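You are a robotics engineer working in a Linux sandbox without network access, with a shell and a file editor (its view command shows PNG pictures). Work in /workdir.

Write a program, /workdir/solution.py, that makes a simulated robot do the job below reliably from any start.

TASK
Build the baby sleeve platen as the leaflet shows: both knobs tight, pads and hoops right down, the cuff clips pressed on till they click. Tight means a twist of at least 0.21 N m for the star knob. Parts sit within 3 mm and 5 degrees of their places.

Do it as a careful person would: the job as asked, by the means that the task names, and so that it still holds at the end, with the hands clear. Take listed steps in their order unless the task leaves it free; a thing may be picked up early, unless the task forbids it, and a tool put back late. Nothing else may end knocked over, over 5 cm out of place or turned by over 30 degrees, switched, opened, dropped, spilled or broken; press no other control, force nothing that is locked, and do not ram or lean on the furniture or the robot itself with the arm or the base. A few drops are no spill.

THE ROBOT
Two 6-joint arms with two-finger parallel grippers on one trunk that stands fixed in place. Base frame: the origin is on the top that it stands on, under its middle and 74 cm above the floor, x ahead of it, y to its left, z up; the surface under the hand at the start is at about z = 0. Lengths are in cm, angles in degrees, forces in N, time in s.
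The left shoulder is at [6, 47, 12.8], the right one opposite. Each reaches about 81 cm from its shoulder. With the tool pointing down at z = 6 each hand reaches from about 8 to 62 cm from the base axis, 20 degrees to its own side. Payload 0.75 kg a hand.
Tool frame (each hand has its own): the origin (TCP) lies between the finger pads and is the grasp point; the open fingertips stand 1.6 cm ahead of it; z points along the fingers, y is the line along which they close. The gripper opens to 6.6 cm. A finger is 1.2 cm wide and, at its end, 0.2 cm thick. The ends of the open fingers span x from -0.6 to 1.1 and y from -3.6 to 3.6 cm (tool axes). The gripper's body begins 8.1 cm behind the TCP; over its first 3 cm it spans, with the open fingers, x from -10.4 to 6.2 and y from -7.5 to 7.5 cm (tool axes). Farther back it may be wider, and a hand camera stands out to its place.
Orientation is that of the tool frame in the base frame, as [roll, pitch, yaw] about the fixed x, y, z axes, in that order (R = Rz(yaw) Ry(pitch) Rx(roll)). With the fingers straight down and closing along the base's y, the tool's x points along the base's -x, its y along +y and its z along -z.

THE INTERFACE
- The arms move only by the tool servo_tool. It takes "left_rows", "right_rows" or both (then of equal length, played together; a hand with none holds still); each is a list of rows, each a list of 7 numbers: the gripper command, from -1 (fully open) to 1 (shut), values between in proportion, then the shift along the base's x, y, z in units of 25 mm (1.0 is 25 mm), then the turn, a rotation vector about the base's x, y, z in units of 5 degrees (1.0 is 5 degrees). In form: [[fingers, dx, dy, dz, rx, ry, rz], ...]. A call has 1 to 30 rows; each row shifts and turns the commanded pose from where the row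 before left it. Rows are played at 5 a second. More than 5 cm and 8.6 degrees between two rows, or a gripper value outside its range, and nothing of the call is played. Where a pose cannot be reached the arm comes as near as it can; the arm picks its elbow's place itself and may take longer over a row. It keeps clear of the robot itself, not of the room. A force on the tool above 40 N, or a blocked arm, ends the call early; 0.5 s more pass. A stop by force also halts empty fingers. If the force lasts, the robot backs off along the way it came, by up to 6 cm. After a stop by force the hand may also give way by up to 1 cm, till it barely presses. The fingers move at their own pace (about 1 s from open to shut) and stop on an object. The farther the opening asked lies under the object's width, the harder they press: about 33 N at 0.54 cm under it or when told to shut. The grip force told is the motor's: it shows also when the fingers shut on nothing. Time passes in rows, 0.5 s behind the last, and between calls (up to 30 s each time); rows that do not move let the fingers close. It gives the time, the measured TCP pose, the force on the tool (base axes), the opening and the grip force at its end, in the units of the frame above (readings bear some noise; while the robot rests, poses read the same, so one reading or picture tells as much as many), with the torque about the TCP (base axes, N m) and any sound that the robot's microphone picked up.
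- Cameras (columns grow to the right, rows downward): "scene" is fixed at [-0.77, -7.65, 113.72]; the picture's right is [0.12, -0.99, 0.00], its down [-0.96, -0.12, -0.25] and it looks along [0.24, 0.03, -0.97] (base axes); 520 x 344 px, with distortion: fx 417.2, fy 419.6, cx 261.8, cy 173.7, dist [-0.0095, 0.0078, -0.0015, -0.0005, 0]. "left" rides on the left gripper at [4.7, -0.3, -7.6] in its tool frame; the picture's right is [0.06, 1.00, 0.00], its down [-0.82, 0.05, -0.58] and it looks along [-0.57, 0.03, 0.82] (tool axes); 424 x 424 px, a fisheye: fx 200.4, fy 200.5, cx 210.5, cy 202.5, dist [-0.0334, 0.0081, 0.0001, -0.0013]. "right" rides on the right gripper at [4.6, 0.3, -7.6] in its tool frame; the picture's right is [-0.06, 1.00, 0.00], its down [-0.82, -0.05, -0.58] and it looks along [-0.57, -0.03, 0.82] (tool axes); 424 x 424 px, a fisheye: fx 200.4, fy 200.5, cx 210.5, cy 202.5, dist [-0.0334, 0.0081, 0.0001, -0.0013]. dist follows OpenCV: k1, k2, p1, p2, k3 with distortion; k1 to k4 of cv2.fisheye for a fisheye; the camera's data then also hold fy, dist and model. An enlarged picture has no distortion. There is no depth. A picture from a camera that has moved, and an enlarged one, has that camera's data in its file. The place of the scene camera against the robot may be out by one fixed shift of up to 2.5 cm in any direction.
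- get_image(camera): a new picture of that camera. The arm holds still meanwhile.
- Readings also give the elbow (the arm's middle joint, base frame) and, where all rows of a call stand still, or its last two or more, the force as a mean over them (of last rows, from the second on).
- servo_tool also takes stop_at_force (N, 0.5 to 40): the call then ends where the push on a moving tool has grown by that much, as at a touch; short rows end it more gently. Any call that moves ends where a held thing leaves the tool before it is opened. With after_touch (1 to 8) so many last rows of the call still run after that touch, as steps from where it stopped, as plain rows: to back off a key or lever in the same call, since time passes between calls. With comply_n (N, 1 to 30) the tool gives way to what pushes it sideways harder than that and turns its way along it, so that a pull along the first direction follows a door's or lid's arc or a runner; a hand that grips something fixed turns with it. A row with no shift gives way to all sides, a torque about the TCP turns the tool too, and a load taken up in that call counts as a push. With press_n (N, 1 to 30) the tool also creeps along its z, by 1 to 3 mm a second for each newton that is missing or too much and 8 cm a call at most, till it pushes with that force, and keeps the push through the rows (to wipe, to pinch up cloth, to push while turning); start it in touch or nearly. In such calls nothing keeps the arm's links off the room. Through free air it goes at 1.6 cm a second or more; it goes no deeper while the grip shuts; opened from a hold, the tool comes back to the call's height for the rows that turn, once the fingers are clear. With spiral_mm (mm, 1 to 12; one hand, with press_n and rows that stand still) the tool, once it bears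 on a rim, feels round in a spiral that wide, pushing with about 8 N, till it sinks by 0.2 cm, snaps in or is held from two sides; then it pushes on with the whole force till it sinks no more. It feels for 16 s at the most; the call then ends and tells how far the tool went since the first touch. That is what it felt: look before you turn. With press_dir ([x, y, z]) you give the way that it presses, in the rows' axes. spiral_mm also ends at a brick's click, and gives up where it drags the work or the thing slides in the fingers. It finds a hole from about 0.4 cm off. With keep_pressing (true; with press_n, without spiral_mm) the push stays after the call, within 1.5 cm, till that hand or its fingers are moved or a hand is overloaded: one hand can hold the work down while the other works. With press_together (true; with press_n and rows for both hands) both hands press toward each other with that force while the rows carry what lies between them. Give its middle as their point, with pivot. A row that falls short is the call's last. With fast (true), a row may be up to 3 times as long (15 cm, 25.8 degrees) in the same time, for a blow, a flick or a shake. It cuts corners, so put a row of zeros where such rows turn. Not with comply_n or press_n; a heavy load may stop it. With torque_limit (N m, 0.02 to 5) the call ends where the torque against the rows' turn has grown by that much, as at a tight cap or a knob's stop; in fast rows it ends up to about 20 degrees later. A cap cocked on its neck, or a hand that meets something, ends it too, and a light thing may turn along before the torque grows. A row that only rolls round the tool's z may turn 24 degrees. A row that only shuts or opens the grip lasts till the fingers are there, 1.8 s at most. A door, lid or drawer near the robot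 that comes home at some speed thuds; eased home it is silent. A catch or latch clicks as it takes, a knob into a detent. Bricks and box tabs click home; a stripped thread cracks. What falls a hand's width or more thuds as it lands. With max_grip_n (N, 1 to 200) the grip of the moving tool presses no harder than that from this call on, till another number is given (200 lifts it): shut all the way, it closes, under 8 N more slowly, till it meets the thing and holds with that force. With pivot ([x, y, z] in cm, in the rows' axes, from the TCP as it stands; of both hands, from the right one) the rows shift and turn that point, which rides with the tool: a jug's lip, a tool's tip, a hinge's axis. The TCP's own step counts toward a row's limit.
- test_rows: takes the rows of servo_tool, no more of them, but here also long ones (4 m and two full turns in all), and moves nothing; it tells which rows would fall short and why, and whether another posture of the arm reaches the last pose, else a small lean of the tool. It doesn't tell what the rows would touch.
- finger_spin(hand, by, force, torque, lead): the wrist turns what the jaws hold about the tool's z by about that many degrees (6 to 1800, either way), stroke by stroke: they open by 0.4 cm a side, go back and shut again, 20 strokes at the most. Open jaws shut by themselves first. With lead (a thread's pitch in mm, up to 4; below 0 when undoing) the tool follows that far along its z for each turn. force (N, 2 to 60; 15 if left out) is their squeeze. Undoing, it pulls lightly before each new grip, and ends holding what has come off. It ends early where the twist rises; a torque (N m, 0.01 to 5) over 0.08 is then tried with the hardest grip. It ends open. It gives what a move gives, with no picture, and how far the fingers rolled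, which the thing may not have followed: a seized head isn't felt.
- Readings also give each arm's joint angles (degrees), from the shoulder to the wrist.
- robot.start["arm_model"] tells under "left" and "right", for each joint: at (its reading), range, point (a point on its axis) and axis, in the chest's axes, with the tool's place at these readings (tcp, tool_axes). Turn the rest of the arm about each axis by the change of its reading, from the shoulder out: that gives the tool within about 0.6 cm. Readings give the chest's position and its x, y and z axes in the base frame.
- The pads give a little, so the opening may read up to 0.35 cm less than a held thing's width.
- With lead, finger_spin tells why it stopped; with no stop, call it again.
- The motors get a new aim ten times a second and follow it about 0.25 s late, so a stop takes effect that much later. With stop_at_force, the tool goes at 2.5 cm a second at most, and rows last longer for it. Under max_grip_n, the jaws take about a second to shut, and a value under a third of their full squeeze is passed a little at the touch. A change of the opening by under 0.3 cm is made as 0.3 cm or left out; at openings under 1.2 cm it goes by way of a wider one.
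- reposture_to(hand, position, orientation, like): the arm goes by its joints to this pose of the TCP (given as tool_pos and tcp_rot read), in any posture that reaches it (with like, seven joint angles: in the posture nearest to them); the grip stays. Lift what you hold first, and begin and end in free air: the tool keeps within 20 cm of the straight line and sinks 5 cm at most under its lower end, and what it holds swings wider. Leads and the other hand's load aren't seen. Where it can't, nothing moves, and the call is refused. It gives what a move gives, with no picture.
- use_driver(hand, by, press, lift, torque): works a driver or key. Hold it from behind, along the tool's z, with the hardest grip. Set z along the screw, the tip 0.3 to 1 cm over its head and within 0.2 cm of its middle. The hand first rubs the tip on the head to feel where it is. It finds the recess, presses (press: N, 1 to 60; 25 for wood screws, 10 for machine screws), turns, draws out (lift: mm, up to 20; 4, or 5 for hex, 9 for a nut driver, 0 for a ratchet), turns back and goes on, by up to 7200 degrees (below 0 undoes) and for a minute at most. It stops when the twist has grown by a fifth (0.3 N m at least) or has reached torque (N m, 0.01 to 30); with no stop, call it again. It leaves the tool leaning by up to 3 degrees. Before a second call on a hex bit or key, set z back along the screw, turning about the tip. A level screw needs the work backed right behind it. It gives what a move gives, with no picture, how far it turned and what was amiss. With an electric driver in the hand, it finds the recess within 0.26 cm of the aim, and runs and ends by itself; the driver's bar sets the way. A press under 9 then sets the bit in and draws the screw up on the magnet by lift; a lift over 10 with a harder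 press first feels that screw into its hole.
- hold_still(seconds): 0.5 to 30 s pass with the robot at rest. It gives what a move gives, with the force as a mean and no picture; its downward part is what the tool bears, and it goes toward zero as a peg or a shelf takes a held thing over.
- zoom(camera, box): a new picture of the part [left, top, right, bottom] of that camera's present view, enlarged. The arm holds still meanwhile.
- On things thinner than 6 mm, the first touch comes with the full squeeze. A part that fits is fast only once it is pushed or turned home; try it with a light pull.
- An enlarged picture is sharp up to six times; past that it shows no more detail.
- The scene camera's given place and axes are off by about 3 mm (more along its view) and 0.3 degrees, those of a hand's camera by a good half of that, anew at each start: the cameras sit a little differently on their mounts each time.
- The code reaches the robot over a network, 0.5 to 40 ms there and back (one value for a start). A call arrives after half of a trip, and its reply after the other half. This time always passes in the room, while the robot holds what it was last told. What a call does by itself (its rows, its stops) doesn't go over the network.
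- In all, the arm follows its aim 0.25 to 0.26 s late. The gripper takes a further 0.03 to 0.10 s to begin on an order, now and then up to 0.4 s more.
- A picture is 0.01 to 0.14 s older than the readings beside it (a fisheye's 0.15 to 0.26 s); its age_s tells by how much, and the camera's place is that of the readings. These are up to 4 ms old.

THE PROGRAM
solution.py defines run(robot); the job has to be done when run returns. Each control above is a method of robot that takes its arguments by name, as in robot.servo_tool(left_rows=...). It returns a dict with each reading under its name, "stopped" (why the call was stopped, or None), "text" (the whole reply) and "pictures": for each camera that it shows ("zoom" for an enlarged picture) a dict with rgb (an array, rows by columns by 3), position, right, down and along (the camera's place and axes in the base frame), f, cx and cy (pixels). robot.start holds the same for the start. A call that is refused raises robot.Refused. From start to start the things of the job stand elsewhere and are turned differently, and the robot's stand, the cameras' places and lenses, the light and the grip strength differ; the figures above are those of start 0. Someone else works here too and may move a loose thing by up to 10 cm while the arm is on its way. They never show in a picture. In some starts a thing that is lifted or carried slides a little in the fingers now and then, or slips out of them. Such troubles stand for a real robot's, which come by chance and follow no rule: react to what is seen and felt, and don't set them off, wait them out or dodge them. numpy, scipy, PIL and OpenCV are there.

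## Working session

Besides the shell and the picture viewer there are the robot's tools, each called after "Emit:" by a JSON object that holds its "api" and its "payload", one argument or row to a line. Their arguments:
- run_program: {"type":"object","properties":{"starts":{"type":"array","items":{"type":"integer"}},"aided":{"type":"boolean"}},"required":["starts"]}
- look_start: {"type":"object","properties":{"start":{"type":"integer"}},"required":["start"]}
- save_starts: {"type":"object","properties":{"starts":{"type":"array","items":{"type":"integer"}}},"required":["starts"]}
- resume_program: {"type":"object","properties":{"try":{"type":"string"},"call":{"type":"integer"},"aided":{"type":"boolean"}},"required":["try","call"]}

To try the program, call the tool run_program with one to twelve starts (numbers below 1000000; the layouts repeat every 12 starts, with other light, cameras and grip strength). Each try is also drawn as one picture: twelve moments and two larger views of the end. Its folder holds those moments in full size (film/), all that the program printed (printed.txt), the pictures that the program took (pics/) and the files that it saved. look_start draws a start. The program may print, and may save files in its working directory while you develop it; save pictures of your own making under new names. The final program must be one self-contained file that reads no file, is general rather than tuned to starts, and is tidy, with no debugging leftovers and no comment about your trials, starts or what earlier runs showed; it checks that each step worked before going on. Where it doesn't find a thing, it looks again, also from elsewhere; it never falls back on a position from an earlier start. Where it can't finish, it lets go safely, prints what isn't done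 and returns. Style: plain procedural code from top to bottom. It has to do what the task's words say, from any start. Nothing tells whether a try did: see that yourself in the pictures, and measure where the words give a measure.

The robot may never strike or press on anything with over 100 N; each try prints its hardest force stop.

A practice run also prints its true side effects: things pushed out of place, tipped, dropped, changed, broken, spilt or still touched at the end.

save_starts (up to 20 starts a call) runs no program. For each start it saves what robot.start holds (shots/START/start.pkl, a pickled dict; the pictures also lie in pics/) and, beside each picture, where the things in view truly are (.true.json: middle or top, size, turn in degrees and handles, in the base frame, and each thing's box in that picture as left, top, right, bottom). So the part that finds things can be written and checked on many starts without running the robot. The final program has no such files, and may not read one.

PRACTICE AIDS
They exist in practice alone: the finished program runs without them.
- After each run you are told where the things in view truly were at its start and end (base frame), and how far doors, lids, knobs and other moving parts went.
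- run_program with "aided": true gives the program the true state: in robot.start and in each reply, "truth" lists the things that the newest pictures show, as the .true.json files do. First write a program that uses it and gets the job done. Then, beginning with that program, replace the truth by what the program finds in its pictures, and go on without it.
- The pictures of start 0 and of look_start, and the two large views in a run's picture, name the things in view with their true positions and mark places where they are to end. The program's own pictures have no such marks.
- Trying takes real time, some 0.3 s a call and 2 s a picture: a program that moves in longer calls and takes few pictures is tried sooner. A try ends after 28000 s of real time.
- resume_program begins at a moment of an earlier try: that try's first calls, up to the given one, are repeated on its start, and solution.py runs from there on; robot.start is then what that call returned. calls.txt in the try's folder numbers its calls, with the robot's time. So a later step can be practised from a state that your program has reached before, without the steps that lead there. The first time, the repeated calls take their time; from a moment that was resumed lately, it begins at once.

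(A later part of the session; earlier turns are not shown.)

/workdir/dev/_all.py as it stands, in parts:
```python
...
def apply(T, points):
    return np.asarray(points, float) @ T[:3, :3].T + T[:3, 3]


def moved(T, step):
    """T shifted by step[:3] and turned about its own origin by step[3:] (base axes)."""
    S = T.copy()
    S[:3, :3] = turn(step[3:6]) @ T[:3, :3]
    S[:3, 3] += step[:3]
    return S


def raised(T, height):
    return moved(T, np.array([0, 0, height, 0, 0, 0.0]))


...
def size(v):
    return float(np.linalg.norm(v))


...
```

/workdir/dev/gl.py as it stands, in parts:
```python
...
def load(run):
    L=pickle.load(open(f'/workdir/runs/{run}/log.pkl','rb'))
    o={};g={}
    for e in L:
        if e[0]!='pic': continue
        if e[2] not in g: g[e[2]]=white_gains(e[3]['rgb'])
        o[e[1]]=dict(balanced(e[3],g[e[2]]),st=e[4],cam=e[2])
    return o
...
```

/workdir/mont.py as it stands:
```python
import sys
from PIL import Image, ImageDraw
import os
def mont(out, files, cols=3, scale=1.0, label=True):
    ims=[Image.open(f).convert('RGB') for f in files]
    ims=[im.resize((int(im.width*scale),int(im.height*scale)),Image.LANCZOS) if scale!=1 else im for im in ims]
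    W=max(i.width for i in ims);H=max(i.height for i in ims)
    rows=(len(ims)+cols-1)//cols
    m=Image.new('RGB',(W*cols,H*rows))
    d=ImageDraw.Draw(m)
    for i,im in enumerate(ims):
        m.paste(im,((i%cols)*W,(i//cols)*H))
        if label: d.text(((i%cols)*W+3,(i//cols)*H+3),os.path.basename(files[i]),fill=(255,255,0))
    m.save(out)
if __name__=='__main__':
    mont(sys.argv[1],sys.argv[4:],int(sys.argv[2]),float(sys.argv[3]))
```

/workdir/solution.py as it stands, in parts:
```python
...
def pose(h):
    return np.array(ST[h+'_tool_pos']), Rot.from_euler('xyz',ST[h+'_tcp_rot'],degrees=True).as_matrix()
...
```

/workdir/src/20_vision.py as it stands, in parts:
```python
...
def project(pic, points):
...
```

View /workdir/m.png

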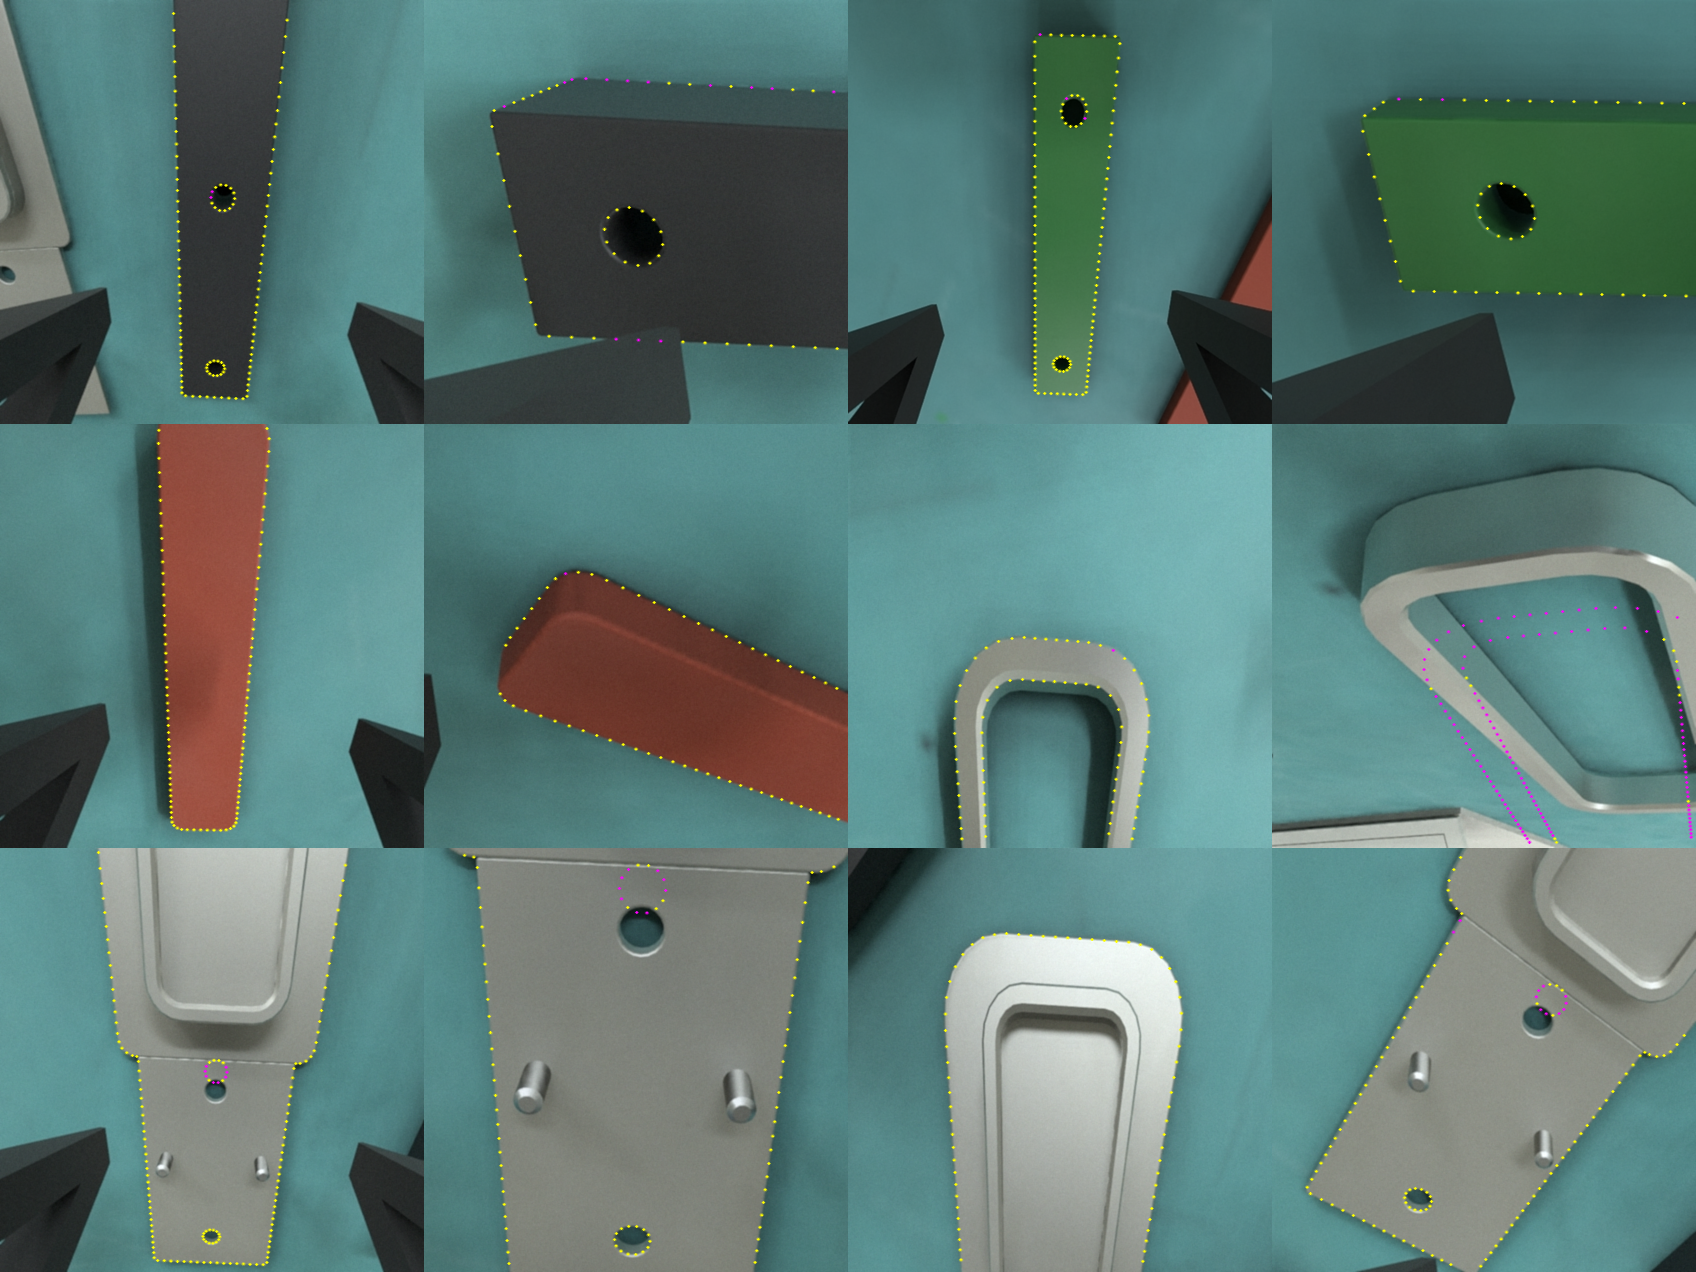

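View /workdir/m_scene.png

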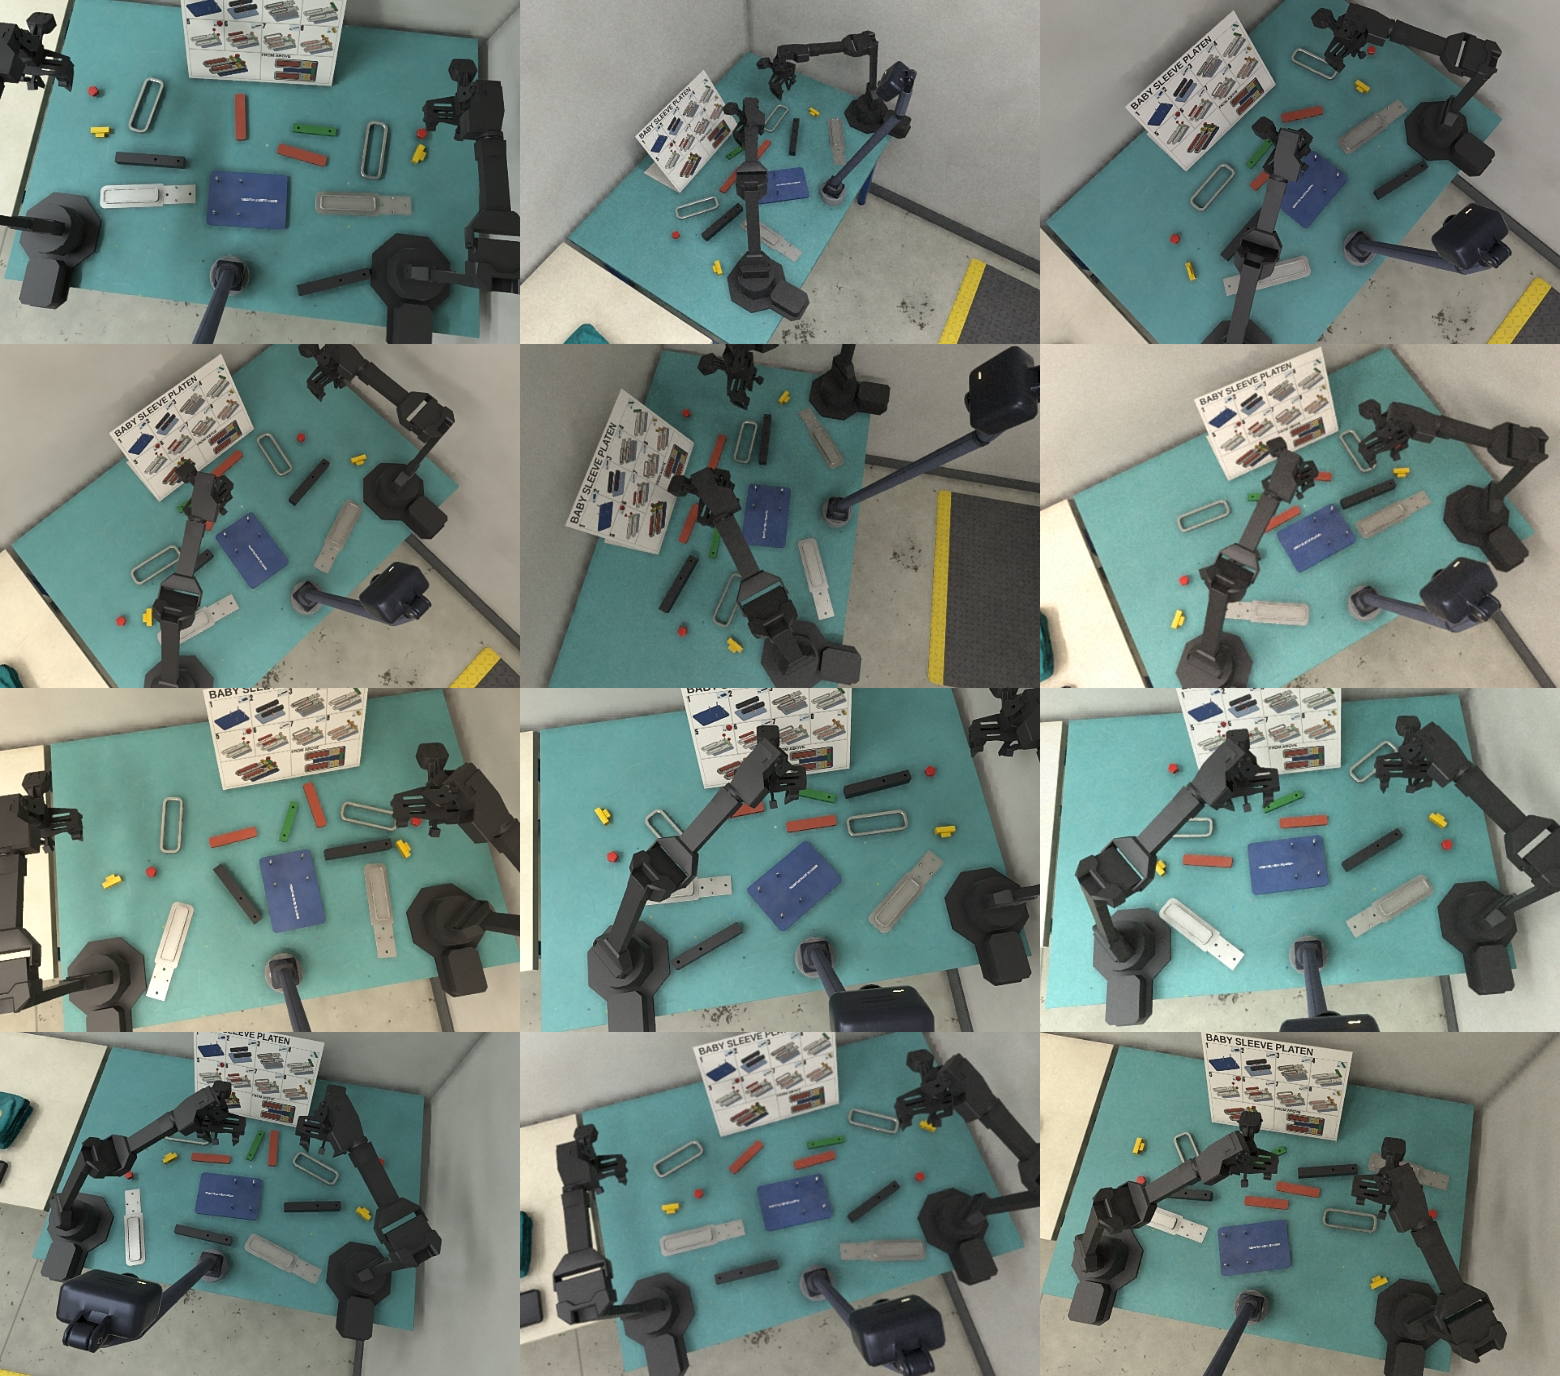

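```bash
cd /workdir && ls shots/0/pics; python3 - <<'E'
import json,glob
for s in range(12):
    d={}
    for f in glob.glob(f'shots/{s}/pics/*.true.json'):
        t=json.load(open(f))
        if s==0 and 'scene' in f: print(json.dumps(t)[:900])
        t=t if isinstance(t,list) else t.get('things',t)
        for o in t: d[o['name']]=o
    print(s,'; '.join('%s %.0f,%.0f,%.0f'%(n.replace('the ','').replace('star ','').replace('cuff ','')[:9],o['centre'][0],o['centre'][1],o['yaw']) for n,o in sorted(d.items())))
E
ls runs/002_start11 runs/003_start11
```

```text
000_left.json
000_left.png
000_left.true.json
000_right.json
000_right.png
000_right.true.json
000_scene.json
000_scene.png
000_scene.true.json
{"time_s": 0.0, "things": [{"name": "platen base", "centre": [20.5, -1.9, 3.2], "size": [21.5, 15.0, 6.4], "yaw": 94.0, "tilt": 0, "foot_top_z": [0.0, 6.4], "box": [206, 171, 288, 229]}, {"name": "bed riser", "centre": [28.1, 26.2, 1.5], "size": [19.0, 2.8, 3.0], "yaw": -87.0, "tilt": 0, "foot_top_z": [0.0, 3.0], "box": [114, 152, 186, 169]}, {"name": "sleeve bed", "centre": [18.5, 25.5, 0.8], "size": [26.2, 6.4, 1.6], "yaw": -81.0, "tilt": 0, "foot_top_z": [0.0, 1.6], "box": [100, 183, 195, 209]}, {"name": "bed pad", "centre": [44.2, 3.2, 0.5], "size": [14.0, 3.0, 0.9], "yaw": -171.0, "tilt": 0, "foot_top_z": [0.0, 0.9], "box": [234, 94, 246, 141]}, {"name": "small hoop", "centre": [44.4, 30.7, 0.7], "size": [16.8, 5.8, 1.3], "yaw": 171.0, "tilt": 0, "foot_top_z": [0.0, 1.3], "box": [128, 77, 164, 134]}, {"name": "bed riser", "centre": [1.6, -26.8, 1.5], "size": [19.0, 2.8, 3.0], "yaw":
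0 bed pad 35,-16,-100; bed riser 2,-27,-70; bridge ba 43,-18,-180; clip 39,-48,-112; folded te 36,90,-90; platen ba 20,-2,94; sleeve be 23,-34,-85; small hoo 39,-36,175; knob 45,-48,-3
1 bed pad 37,-3,-91; bed riser 28,-18,-66; bridge ba 46,1,163; clip 28,-35,79; leaflet 63,10,-90; platen ba 20,7,40; sleeve be 11,-26,122; small hoo 41,-23,93; knob 42,48,-125
2 bed pad 43,-21,-125; bed riser 4,-25,-106; bridge ba 44,-2,4; clip 34,-42,95; leaflet 67,-3,-90; platen ba 24,-4,-88; sleeve be 23,-34,-102; small hoo 52,-38,-166; knob 41,-55,36
3 bed pad 52,-11,92; bed riser 28,-28,-82; bridge ba 49,5,173; clip 22,-46,156; leaflet 66,-7,-92; platen ba 23,2,-7; sleeve be 8,-22,109; small hoo 43,-26,-12; knob 41,-37,0
4 bed pad 46,-15,86; bed riser 29,-23,-85; bridge ba 38,16,-178; clip 25,-42,157; leaflet 65,4,-92; platen ba 23,5,-86; sleeve be 9,-28,-52; small hoo 36,-21,-91; knob 60,-28,-18
5 bed pad 45,-8,55; bed riser 30,-20,-96; bridge ba 46,9,-29; clip 31,-34,153; leaflet 66,-4,-92; platen ba 26,2,-90; sleeve be 20,-24,-92; small hoo 45,-26,179; knob 39,-39,10
6 bed pad 45,-17,7; bed riser 30,-27,-90; bridge ba 42,-9,-116; clip 28,-40,-71; folded te 36,90,-90; platen ba 21,-6,2; sleeve be 12,-30,175; small hoo 39,-32,68; knob 35,-45,59
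7 bed pad 36,-5,-90; bed riser 44,-26,-83; bridge ba 45,-7,-22; clip 28,-41,177; leaflet 61,2,-90; platen ba 20,2,122; sleeve be 14,-27,-51; small hoo 33,-23,-91; knob 46,-41,158
8 bed pad 38,-2,-90; bed riser 28,-20,-63; bridge ba 45,4,20; clip 35,-41,-43; leaflet 63,7,-87; platen ba 26,4,-87; sleeve be 12,-24,116; small hoo 55,-25,-54; knob 27,-42,5
9 bed pad 45,-12,6; bed riser 26,-29,-78; bridge ba 45,-6,78; clip 27,-47,-32; leaflet 66,-2,-93; platen ba 24,-0,-87; sleeve be 7,-22,-107; small hoo 40,-28,-112; knob 46,-50,-47
10 bed pad 38,-12,-90; bed riser 19,-25,-71; bridge ba 43,-17,-5; clip 39,-52,-38; folded te 36,90,-90; platen ba 26,-1,-94; sleeve be 4,-23,75; small hoo 46,-35,-122; knob 22,-42,179
11 bed pad 38,-7,-90; bed riser 45,-15,-76; bridge ba 47,5,-141; clip 14,-36,34; leaflet 66,5,-89; platen ba 17,3,108; sleeve be 50,-41,-97; small hoo 31,-25,-88; knob 38,-50,32
runs/002_start11:
calls.txt
film
film.png
pics
printed.txt
solution.py

runs/003_start11:
base.png
calls.txt
film
film.png
leaf_0.png
leaf_1.png
leaf_2.png
leaf_3.png
leaf_all.png
pics
printed.txt
solution.py
```

View /workdir/runs/003_start11/leaf_all.png

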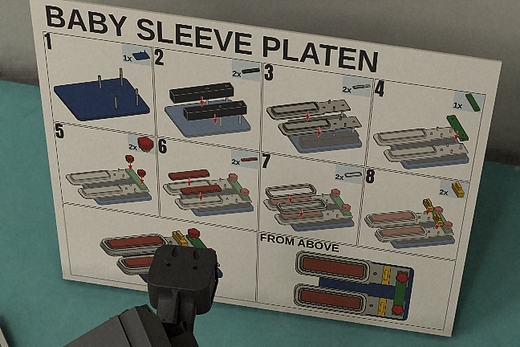

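```bash
cd /workdir && python3 dev/g_base.py && python3 mont.py m2.png 4 1 runs/006_start0/{baseA_0,baseA_1,baseA_2,baseA_3,knobA_0,knobB_0,clipA_0,clipB_0,clipC_0,clipD_0,bedC_1,bedD_1}.png
```

```text
b00 [70.6, 20.0, 0.0, 75.7, 0.2, 84.4, -15.4] [ 0.25 -0.98  0.18 -1.22 -1.12  0.27] [0.01 0.01 0.02 0.11 0.2  0.05] 0.83 487 0.07
b01 [70.7, 20.0, 0.0, 75.7, 0.0, 84.1, -15.5] [ 0.26 -0.92  0.22 -1.33 -1.1   0.48] [0.01 0.01 0.01 0.09 0.18 0.05] 0.91 534 0.06
b02 [72.3, 28.8, 0.0, 69.2, -0.2, 81.9, -13.8] [ 0.16 -0.95  0.17 -1.18 -1.41  0.36] [0.01 0.01 0.01 0.1  0.27 0.05] 0.79 451 0.06
b03 [71.8, 24.7, 0.0, 75.9, -0.4, 79.5, 32.2] [ 0.2  -0.53  0.44 -1.91 -1.28  0.83] [0.01 0.01 0.02 0.2  0.34 0.06] 0.58 322 0.06
b04 [71.8, 24.5, 0.0, 76.2, -0.3, 79.0, 72.2] [-0.17 -0.62  0.29 -1.75 -1.43  0.36] [0.01 0.01 0.01 0.13 0.22 0.05] 0.55 325 0.06
b05 [71.8, 24.5, 0.0, 75.8, -0.2, 79.0, 121.9] [-0.37 -0.93  0.33 -1.92 -0.78  0.53] [0.01 0.01 0.01 0.12 0.16 0.05] 0.86 454 0.06
b06 [71.8, 24.8, 0.0, 75.8, -0.2, 79.2, 165.8] [-0.31 -0.84  0.23 -1.26 -1.28  0.41] [0.01 0.02 0.01 0.12 0.2  0.05] 0.76 377 0.06
b07 [71.0, 25.5, 0.0, 75.5, 0.4, 79.1, 71.0] [ 0.04 -0.62  0.18 -1.44 -1.92  0.59] [0.01 0.01 0.01 0.14 0.2  0.05] 0.58 338 0.06
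b08 [71.5, 25.5, 0.0, 74.8, 0.2, 79.8, -69.2] [ 0.11 -1.29 -0.02 -1.65 -1.42  0.41] [0.01 0.01 0.03 0.17 0.28 0.07] 0.58 321 0.06
b09 [71.5, 24.8, 0.0, 76.1, -0.1, 79.2, -108.6] [-0.04 -1.04  0.34 -1.34 -1.42  0.44] [0.01 0.01 0.01 0.16 0.15 0.05] 0.78 461 0.06
b10 [72.4, 35.3, 0.0, 58.6, -5.9, 110.7, -14.3] [ 0.28 -0.93 -0.02 -1.72 -1.55  0.43] [0.02 0.01 0.02 0.21 0.48 0.08] 0.8 415 0.05
b11 [68.4, 9.4, 0.0, 98.8, 10.2, 48.1, -22.4] [ 0.32 -0.64  0.54 -1.96  0.45  0.81] [0.01 0.01 0.01 0.11 0.27 0.06] 0.67 417 0.06
b12 [76.5, 10.5, 0.0, 81.9, 0.3, 84.8, -10.1] [ 0.23 -0.95  0.45 -1.34 -1.25  0.54] [0.01 0.01 0.02 0.12 0.23 0.06] 0.88 536 0.06
b13 [61.9, 21.6, 0.0, 65.4, -0.2, 93.0, -24.3] [ 0.5  -1.03  0.08 -1.57 -1.66  0.68] [0.01 0.01 0.03 0.21 0.28 0.07] 0.76 487 0.06
b14 [66.8, 4.1, 0.0, 82.6, 0.1, 93.5, -19.3] [ 0.61 -1.1   0.51 -1.85 -1.01  0.68] [0.01 0.01 0.03 0.12 0.24 0.07] 0.92 594 0.06
baseA [76.7, -29.8, 0.0, 130.5, -14.3, 62.3, 59.1] [-0.11 -0.68  0.38  2.98 -0.49  0.08] [0.01 0.06 0.06 0.16 0.11 0.03] 0.56 516 0.08
baseB [67.9, 19.2, 0.0, 89.8, -3.8, 61.5, 19.5] [ 0.01 -0.6   0.32 -1.46 -1.09  0.3 ] [0.01 0.01 0.01 0.07 0.23 0.04] 0.82 425 0.06
stud 2
stud 2
pin 0Traceback (most recent call last):
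  File "/workdir/dev/g_base.py", line 23, in <module>
    print(nm,len(ims));sheet(ims[:14],14,'dev/t_%s%d.png'%(nm,q[1]>0))
                       ~~~~~^^^^^^^^^^^^^^^^^^^^^^^^^^^^^^^^^^^^^^^^^^
  File "/workdir/dev/gl.py", line 29, in sheet
    H=max(i.shape[0] for i in ims);W=max(i.shape[1] for i in ims)
ValueError: max() iterable argument is empty
```

```bash
cd /workdir && python3 mont.py m2.png 4 1 runs/006_start0/{baseA_0,baseA_1,baseA_2,baseA_3,knobA_0,knobB_0,clipA_0,clipB_0,clipC_0,clipD_0,bedC_1,bedD_1}.png; python3 - <<'E'
import pickle,numpy as np
np.set_printoptions(suppress=True,precision=3,linewidth=200)
for k in (0,7):
  s=pickle.load(open(f'shots/{k}/start.pkl','rb'))
  for h in ('left','right')[:2 if k==0 else 1]:
    m=s['arm_model'][h]
    print(k,h,{a:(np.round(b,3).tolist()) for a,b in m.items()})
  print(s['chest position'],[a for a in s])
E
```

```text
Traceback (most recent call last):
  File "<stdin>", line 7, in <module>
numpy._core._exceptions._UFuncOutputCastingError: Cannot cast ufunc 'multiply' output from dtype('float64') to dtype('bool') with casting rule 'same_kind'
```

```bash
cd /workdir && python3 - <<'E'
import pickle,numpy as np
for k in (0,7):
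  s=pickle.load(open(f'shots/{k}/start.pkl','rb'))
  for h in ('left','right')[:2 if k==0 else 1]:
    print(k,h,s['arm_model'][h])
  print(s['chest position'],[a for a in s])
E
```

```text
0 left {'at': [0.2, -3.73, 0.0, 99.28, -0.15, 85.49, 0.09], 'range': [[-175.0, 175.0], [-104.0, 70.0], [0.0, 0.0], [2.0, 178.0], [-175.0, 175.0], [-105.0, 126.0], [-175.0, 175.0]], 'point': [[6.0, 47.0, -4.8], [6.0, 47.0, 0.0], [6.0, 47.0, 0.0], [9.99, 46.99, 30.33], [29.9, 46.92, 28.39], [39.85, 46.88, 27.43], [39.66, 46.91, 16.96]], 'axis': [[0.0, 0.0, -1.0], [0.0035, 1.0, 0.0], [0.0, 0.0, 0.0], [0.0035, 1.0, 0.0], [-0.9953, 0.0034, 0.0966], [0.0037, 1.0, 0.0026], [0.018, -0.0027, 0.9998]], 'slides': [False, False, False, False, False, False, False], 'tcp': [39.5, 46.94, 7.46], 'tool_axes': [[-0.9999, 0.0013, 0.0173], [0.0013, 1.0, 0.0027], [-0.0172, 0.0027, -0.9998]]}
0 right {'at': [0.33, -3.75, 0.0, 99.37, -0.17, 85.5, 0.25], 'range': [[-175.0, 175.0], [-104.0, 70.0], [0.0, 0.0], [2.0, 178.0], [-175.0, 175.0], [-105.0, 126.0], [-175.0, 175.0]], 'point': [[6.0, -47.0, -4.8], [6.0, -47.0, 0.0], [6.0, -47.0, 0.0], [9.98, -46.98, 30.33], [29.88, -46.86, 28.37], [39.84, -46.8, 27.39], [39.63, -46.84, 16.92]], 'axis': [[0.0, 0.0, 1.0], [-0.0058, 1.0, 0.0], [0.0, 0.0, 0.0], [-0.0058, 1.0, 0.0], [0.9952, 0.0058, -0.0979], [-0.0061, 1.0, -0.003], [-0.0195, -0.0031, -0.9998]], 'slides': [False, False, False, False, False, False, False], 'tcp': [39.45, -46.87, 7.42], 'tool_axes': [[-0.9998, -0.0009, 0.0187], [-0.001, 1.0, -0.0031], [-0.0187, -0.0031, -0.9998]]}
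[-0.02, 0.01, 12.79] ['stopped', 'text', 't', 'left_tool_pos', 'left_tcp_rot', 'left_wrist_force', 'left_ft_torque', 'left_grip_width', 'left_finger_force', 'left_joint angles', 'left_elbow', 'right_tool_pos', 'right_tcp_rot', 'right_wrist_force', 'right_ft_torque', 'right_grip_width', 'right_finger_force', 'right_joint angles', 'right_elbow', 'chest position', 'chest axes', 'pictures', 'arm_model']
7 left {'at': [55.13, 36.41, 0.0, 33.97, 0.07, 110.93, 54.74], 'range': [[-175.0, 175.0], [-104.0, 70.0], [0.0, 0.0], [2.0, 178.0], [-175.0, 175.0], [-105.0, 126.0], [-175.0, 175.0]], 'point': [[6.0, 47.0, -4.8], [6.0, 47.0, 0.0], [6.0, 47.0, 0.0], [18.92, 28.46, 20.61], [29.69, 13.0, 27.32], [35.08, 5.27, 30.68], [34.93, 5.46, 20.21]], 'axis': [[0.0, 0.0, -1.0], [0.8204, 0.5718, 0.0], [0.0, 0.0, 0.0], [0.8204, 0.5718, 0.0], [-0.5386, 0.7728, -0.3356], [0.8206, 0.5714, -0.0011], [0.0141, -0.0183, 0.9997]], 'slides': [False, False, False, False, False, False, False], 'tcp': [34.81, 5.64, 10.71], 'tool_axes': [[-0.9999, 0.0063, 0.0134], [0.0065, 0.9998, 0.0182], [-0.0133, 0.0183, -0.9997]]}
[0.01, 0.01, 12.81] ['stopped', 'text', 't', 'left_tool_pos', 'left_tcp_rot', 'left_wrist_force', 'left_ft_torque', 'left_grip_width', 'left_finger_force', 'left_joint angles', 'left_elbow', 'right_tool_pos', 'right_tcp_rot', 'right_wrist_force', 'right_ft_torque', 'right_grip_width', 'right_finger_force', 'right_joint angles', 'right_elbow', 'chest position', 'chest axes', 'pictures', 'arm_model']
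```

View /workdir/m2.png

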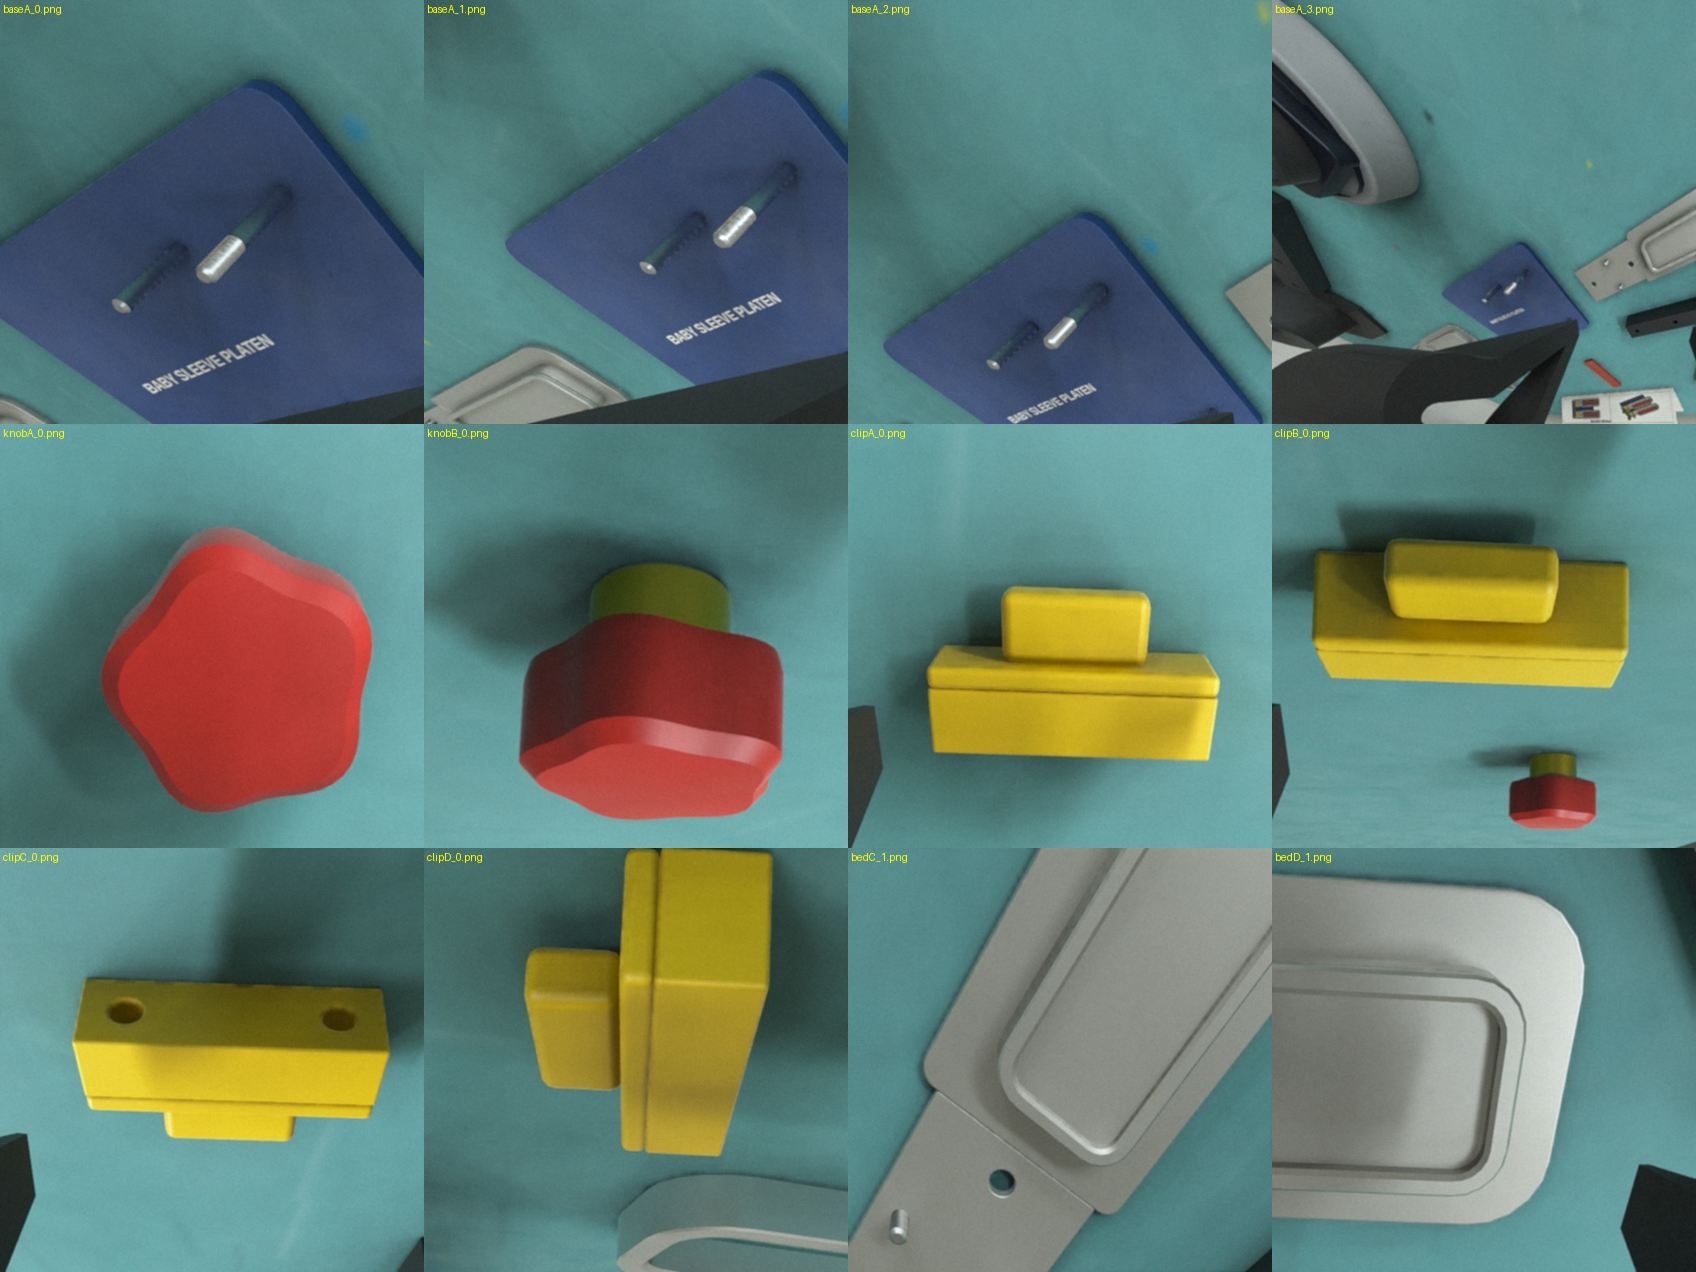

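```bash
cd /workdir && cat > src/30_arm.py <<'E'
# ---------------------------------------------------------------- arm kinematics
# Joints here are: swing, shoulder, elbow, forearm roll, wrist bend, tool roll.

HANDS = ('left', 'right')
SLACK = np.array([0.28, 0.55, 0.45, 0.3, 0.2, 0.3])       # half the play that friction gives a joint
INWARD, OUTWARD = 75.6, 50.0                              # how far an arm may swing
TOOL_AXES = np.array([[0.0, 0, 1], [0, 1, 0], [-1, 0, 0]])

now = {}        # the newest readings
arms = {}       # for each hand: its dimensions, commanded joints, grip and load


class Trouble(Exception):
    """A step did not work; the caller may look again and retry."""


def set_up_arm(hand):
    model = now['arm_model'][hand]
    points = np.array(model['point'] + [model['tcp']]) + now['chest position']
    upper = points[3] - points[1]
    outward = np.cross(model['axis'][1], UP)
    side = np.sign(points[1, 1])
    limits = np.array(model['range'])[[0, 1, 3, 4, 5, 6]] + [4.0, -4.0]
    limits[0] = sorted([-INWARD * side, OUTWARD * side])
    limits[3:5] = [-80, 80], [8, limits[4, 1]]
    arms[hand] = dict(shoulder=points[1], upper=size(upper), fore=size(points[5] - points[3]),
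                      tool=size(points[7] - points[5]), side=side, limits=limits, grip=-1.0, load=None,
                      bend=np.degrees(np.arctan2(upper @ outward, upper[2])) - model['at'][1])
    arms[hand]['aim'] = joints(hand)


def about(axis, degrees):
    """Rotation matrices about the x, y or z axis (0, 1, 2) for an array of angles."""
    a = np.radians(degrees)
    i, j = (axis + 1) % 3, (axis + 2) % 3
    R = np.zeros(np.shape(a) + (3, 3))
    R[..., axis, axis] = 1
    R[..., i, i] = R[..., j, j] = np.cos(a)
    R[..., j, i], R[..., i, j] = np.sin(a), -np.sin(a)
    return R


def links(hand, q):
    """Elbow, wrist and tool pose at the joints q (or at an array of them)."""
    arm, q = arms[hand], np.asarray(q, float)
    swing = about(2, q[..., 0])
    elbow = arm['shoulder'] + arm['upper'] * (swing @ about(1, q[..., 1] + arm['bend']))[..., 2]
    fore = swing @ about(1, q[..., 1] + q[..., 2] - 90)
    wrist = elbow + arm['fore'] * fore[..., 0]
    T = np.zeros(q.shape[:-1] + (4, 4))
    T[..., :3, :3] = fore @ about(0, q[..., 3]) @ about(1, q[..., 4]) @ about(0, q[..., 5]) @ TOOL_AXES
    T[..., :3, 3] = wrist + arm['tool'] * T[..., :3, 2]
    T[..., 3, 3] = 1
    return elbow, wrist, T


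def forward(hand, q):
    return links(hand, q)[2]


def backward(hand, T):
    """Joints for a tool pose (or an array of them); the elbow's is nan out of reach."""
    arm = arms[hand]
    wrist = T[..., :3, 3] - arm['tool'] * T[..., :3, 2] - arm['shoulder']
    swing = np.degrees(np.arctan2(wrist[..., 1], wrist[..., 0]))
    out, far = np.hypot(wrist[..., 0], wrist[..., 1]), np.linalg.norm(wrist, axis=-1)
    cosine = (far ** 2 - arm['upper'] ** 2 - arm['fore'] ** 2) / (2 * arm['upper'] * arm['fore'])
    fold = np.arccos(np.clip(cosine, -1, 1))
    lead = np.arctan2(arm['fore'] * np.sin(fold), arm['upper'] + arm['fore'] * np.cos(fold))
    shoulder = np.degrees(np.arctan2(out, wrist[..., 2]) - lead) - arm['bend']
    elbow = np.degrees(fold) + arm['bend']
    fore = about(2, swing) @ about(1, shoulder + elbow - 90)
    W = np.swapaxes(fore, -1, -2) @ T[..., :3, :3] @ TOOL_AXES.T
    hand_joints = np.degrees([np.arctan2(W[..., 1, 0], -W[..., 2, 0]), np.arccos(np.clip(W[..., 0, 0], -1, 1)),
                              np.arctan2(W[..., 0, 1], W[..., 0, 2])])
    return np.stack([swing, shoulder, np.where(cosine < 0.97, elbow, np.nan), *hand_joints], -1)


def leeway(hand, q):
    """Degrees left to the nearest joint limit; negative beyond one or out of reach."""
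    limits = arms[hand]['limits']
    return np.nan_to_num(np.minimum(q - limits[:, 0], limits[:, 1] - q), nan=-99).min(-1)


def read_pose(hand):
    roll, pitch, yaw = now[hand + '_tcp_rot']
    return pose(*now[hand + '_tool_pos'], yaw, pitch, roll)


def joints(hand):
    return backward(hand, read_pose(hand))


# ---------------------------------------------------------------- moving

def play(robot, hand, path, rest=1, **options):
    """Command the joints along the path, then rest so many rows.  Tells why it stopped."""
    arm = arms[hand]
    poses = forward(hand, np.vstack([arm['aim'], *path]))
    rows = [[arm['grip'], *(gap(a, b) / [2.5, 2.5, 2.5, 5, 5, 5]).tolist()] for a, b in zip(poses, poses[1:])]
    rows += [[arm['grip']] + [0.0] * 6] * rest
    for first in range(0, len(rows), 30):
        now.update(robot.servo_tool(**{hand + '_rows': rows[first:first + 30]}, **options))
        if now['stopped']:
            arm['aim'] = joints(hand)
            return now['stopped']
    if len(path):
        arm['aim'] = np.array(path[-1])
    return None


def paced(hand, waypoints, stride):
    """Joint steps through the waypoints that move the tool by at most stride cm, eased at both ends."""
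    dense = np.vstack([waypoints[0]] + [np.linspace(a, b, 13)[1:] for a, b in zip(waypoints, waypoints[1:])])
    poses = forward(hand, dense)
    steps = np.array([gap(a, b) for a, b in zip(poses, poses[1:])])
    effort = np.maximum(np.linalg.norm(steps[:, :3], axis=1) / stride, np.linalg.norm(steps[:, 3:], axis=1) / 7.5)
    done = np.r_[0, np.cumsum(effort + 1e-9)]
    n = int(np.ceil(done[-1] + (1.5 if done[-1] > 0.5 else 0)))
    speed = np.minimum(np.minimum(np.arange(n) + 1, n - np.arange(n)) / 2.5, 1)
    marks = np.cumsum(speed) / speed.sum() * done[-1]
    return np.stack([np.interp(marks, done, joint) for joint in dense.T], 1)


def drive(robot, hand, waypoints, stride=4.0, free=True, **options):
    """Take the joints through the waypoints, with the play taken up in the way they go.

    In free air what is left between command and reading is friction, and is noted so."""
    arm, start = arms[hand], joints(hand)
    aims, lag = [arm['aim']], arm['aim'] - start
    for a, b in zip([start, *waypoints], waypoints):
        lag = np.where(np.abs(b - a) > 0.04, np.sign(b - a) * SLACK, aims[-1] - b)
        aims.append(b + lag)
    stopped = play(robot, hand, paced(hand, aims, stride), **options)
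    if free and not stopped:
        q = joints(hand)
        arm['aim'] = q + np.where(np.abs(q - start) > 0.1, lag, arm['aim'] - q).clip(-SLACK, SLACK)
    return stopped
E
cat > dev/xl.py <<'E'
import pickle
LOG=[]
def down(x,y,z,yaw,tilt=0):
    return pose(x,y,z,yaw)@pose(roll=180)@pose(pitch=tilt)
def xgo(robot,h,T,n=2,via=None):
    q=backward(h,T)
    assert leeway(h,q)>0,(q,)
    w=[q]
    if via:
        A=read_pose(h);w=[backward(h,raised(A,max(0,via-A[2,3]))),backward(h,raised(T,max(0,via-T[2,3]))),q]
    for i in range(n):
        s=drive(robot,h,w);w=[q]
        if s: print('STOP',s)
def snap(robot,cam,name,box=None):
    r=robot.get_image(camera=cam) if box is None else robot.zoom(camera=cam,box=[int(b) for b in box])
    p=r['pictures'][cam if box is None else 'zoom']
    LOG.append(('pic',name,cam,p,{k:v for k,v in now.items() if k not in('pictures','text','truth')},r.get('truth')))
    cv2.imwrite(name+'.png',p['rgb'][:,:,::-1])
    return p
def zat(robot,h,name,p,P,w):
    u,v=np.clip(project(p,np.array(P,float)),w/2,424-w/2)
    return snap(robot,h,name,[u-w/2,v-w/2,u+w/2,v+w/2])
def save():
    pickle.dump(LOG,open('log.pkl','wb'))
np.set_printoptions(suppress=True,precision=2,linewidth=200)
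E
cat > dev/e4.py <<'E'
def run(robot):
    now.update(robot.start)
    for h in HANDS:
        set_up_arm(h);print(joints(h),now[h+'_joint angles'],gap(forward(h,joints(h)),read_pose(h)))
    h='left';rng=np.random.default_rng(0)
    T0=down(24,8,14,120)
    xgo(robot,h,T0,1);print('first',gap(T0,read_pose(h)))
    E=[]
    for k in range(14):
        T=moved(T0,rng.normal(size=6)*[.2,.2,.2,.5,.5,.5]);e=[]
        for i in range(3):
            drive(robot,h,[backward(h,T)]);e.append(backward(h,read_pose(h))-backward(h,T))
            E.append(gap(T,read_pose(h)))
        print(k,*e)
    E=np.array(E).reshape(-1,3,6);print('rms',np.sqrt((E**2).mean(0)))
    for k in range(8):
        T=raised(T,-.25);drive(robot,h,[backward(h,T)]);print('down',gap(T,read_pose(h)))
    # fingers from own camera
    xgo(robot,h,down(30,55,16,180),via=20)
    for g in(-1,-.5,0,.5,1):
        arms[h]['grip']=g;play(robot,h,[],rest=6);print(g,now['left_grip_width'])
        p=snap(robot,h,'fing%d'%(g*2+2));snap(robot,h,'fing%d_0'%(g*2+2),[110,110,310,310])
    arms[h]['grip']=-1
    # base pins
    B=pose(20.5,-1.9,0,94)
    for n,(x,y,yaw,tilt) in enumerate([(5,-4.5,94,0),(5,0,94,0),(8,-4.5,180,0),(3,-4.5,180,0),(10,-2,274,0),(0,-2,94,-15),(7,-8,180,-20)]):
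        c=apply(B,[x,y,0]);xgo(robot,h,down(c[0],c[1],11,yaw,tilt),via=14);play(robot,h,[],rest=2)
        p=snap(robot,h,'pin%d'%n)
        for j,b in enumerate([[60,10,220,170],[200,10,360,170],[120,120,300,300]]): snap(robot,h,'pin%d_%d'%(n,j),b)
        for j,P in enumerate([(8.7,4.5,5.5),(8.7,-4.5,5.5),(2.3,4.5,4.5),(2.3,-4.5,4.5)]):
            zat(robot,h,'pin%d_p%d'%(n,j),p,apply(B,P)+[0,-.9,0],80)
    # the right gripper from the left camera
    xgo(robot,h,down(33,30,30,180),via=30)
    for n,yaw in enumerate((180,270,360)):
        xgo(robot,'right',down(33,-12,26,yaw),via=28)
        xgo(robot,h,down(33,14,25,90,-48));play(robot,h,[],rest=2)
        p=snap(robot,h,'other%d'%n);zat(robot,h,'other%d_0'%n,p,[33,-12,30],130);zat(robot,h,'other%d_1'%n,p,[33,-12,27],70)
        xgo(robot,h,down(33,22,25,90,-48),1)
    save()
E
cat src/[0-9]*.py dev/xl.py dev/e4.py > solution.py
```

```text
(no output)
```

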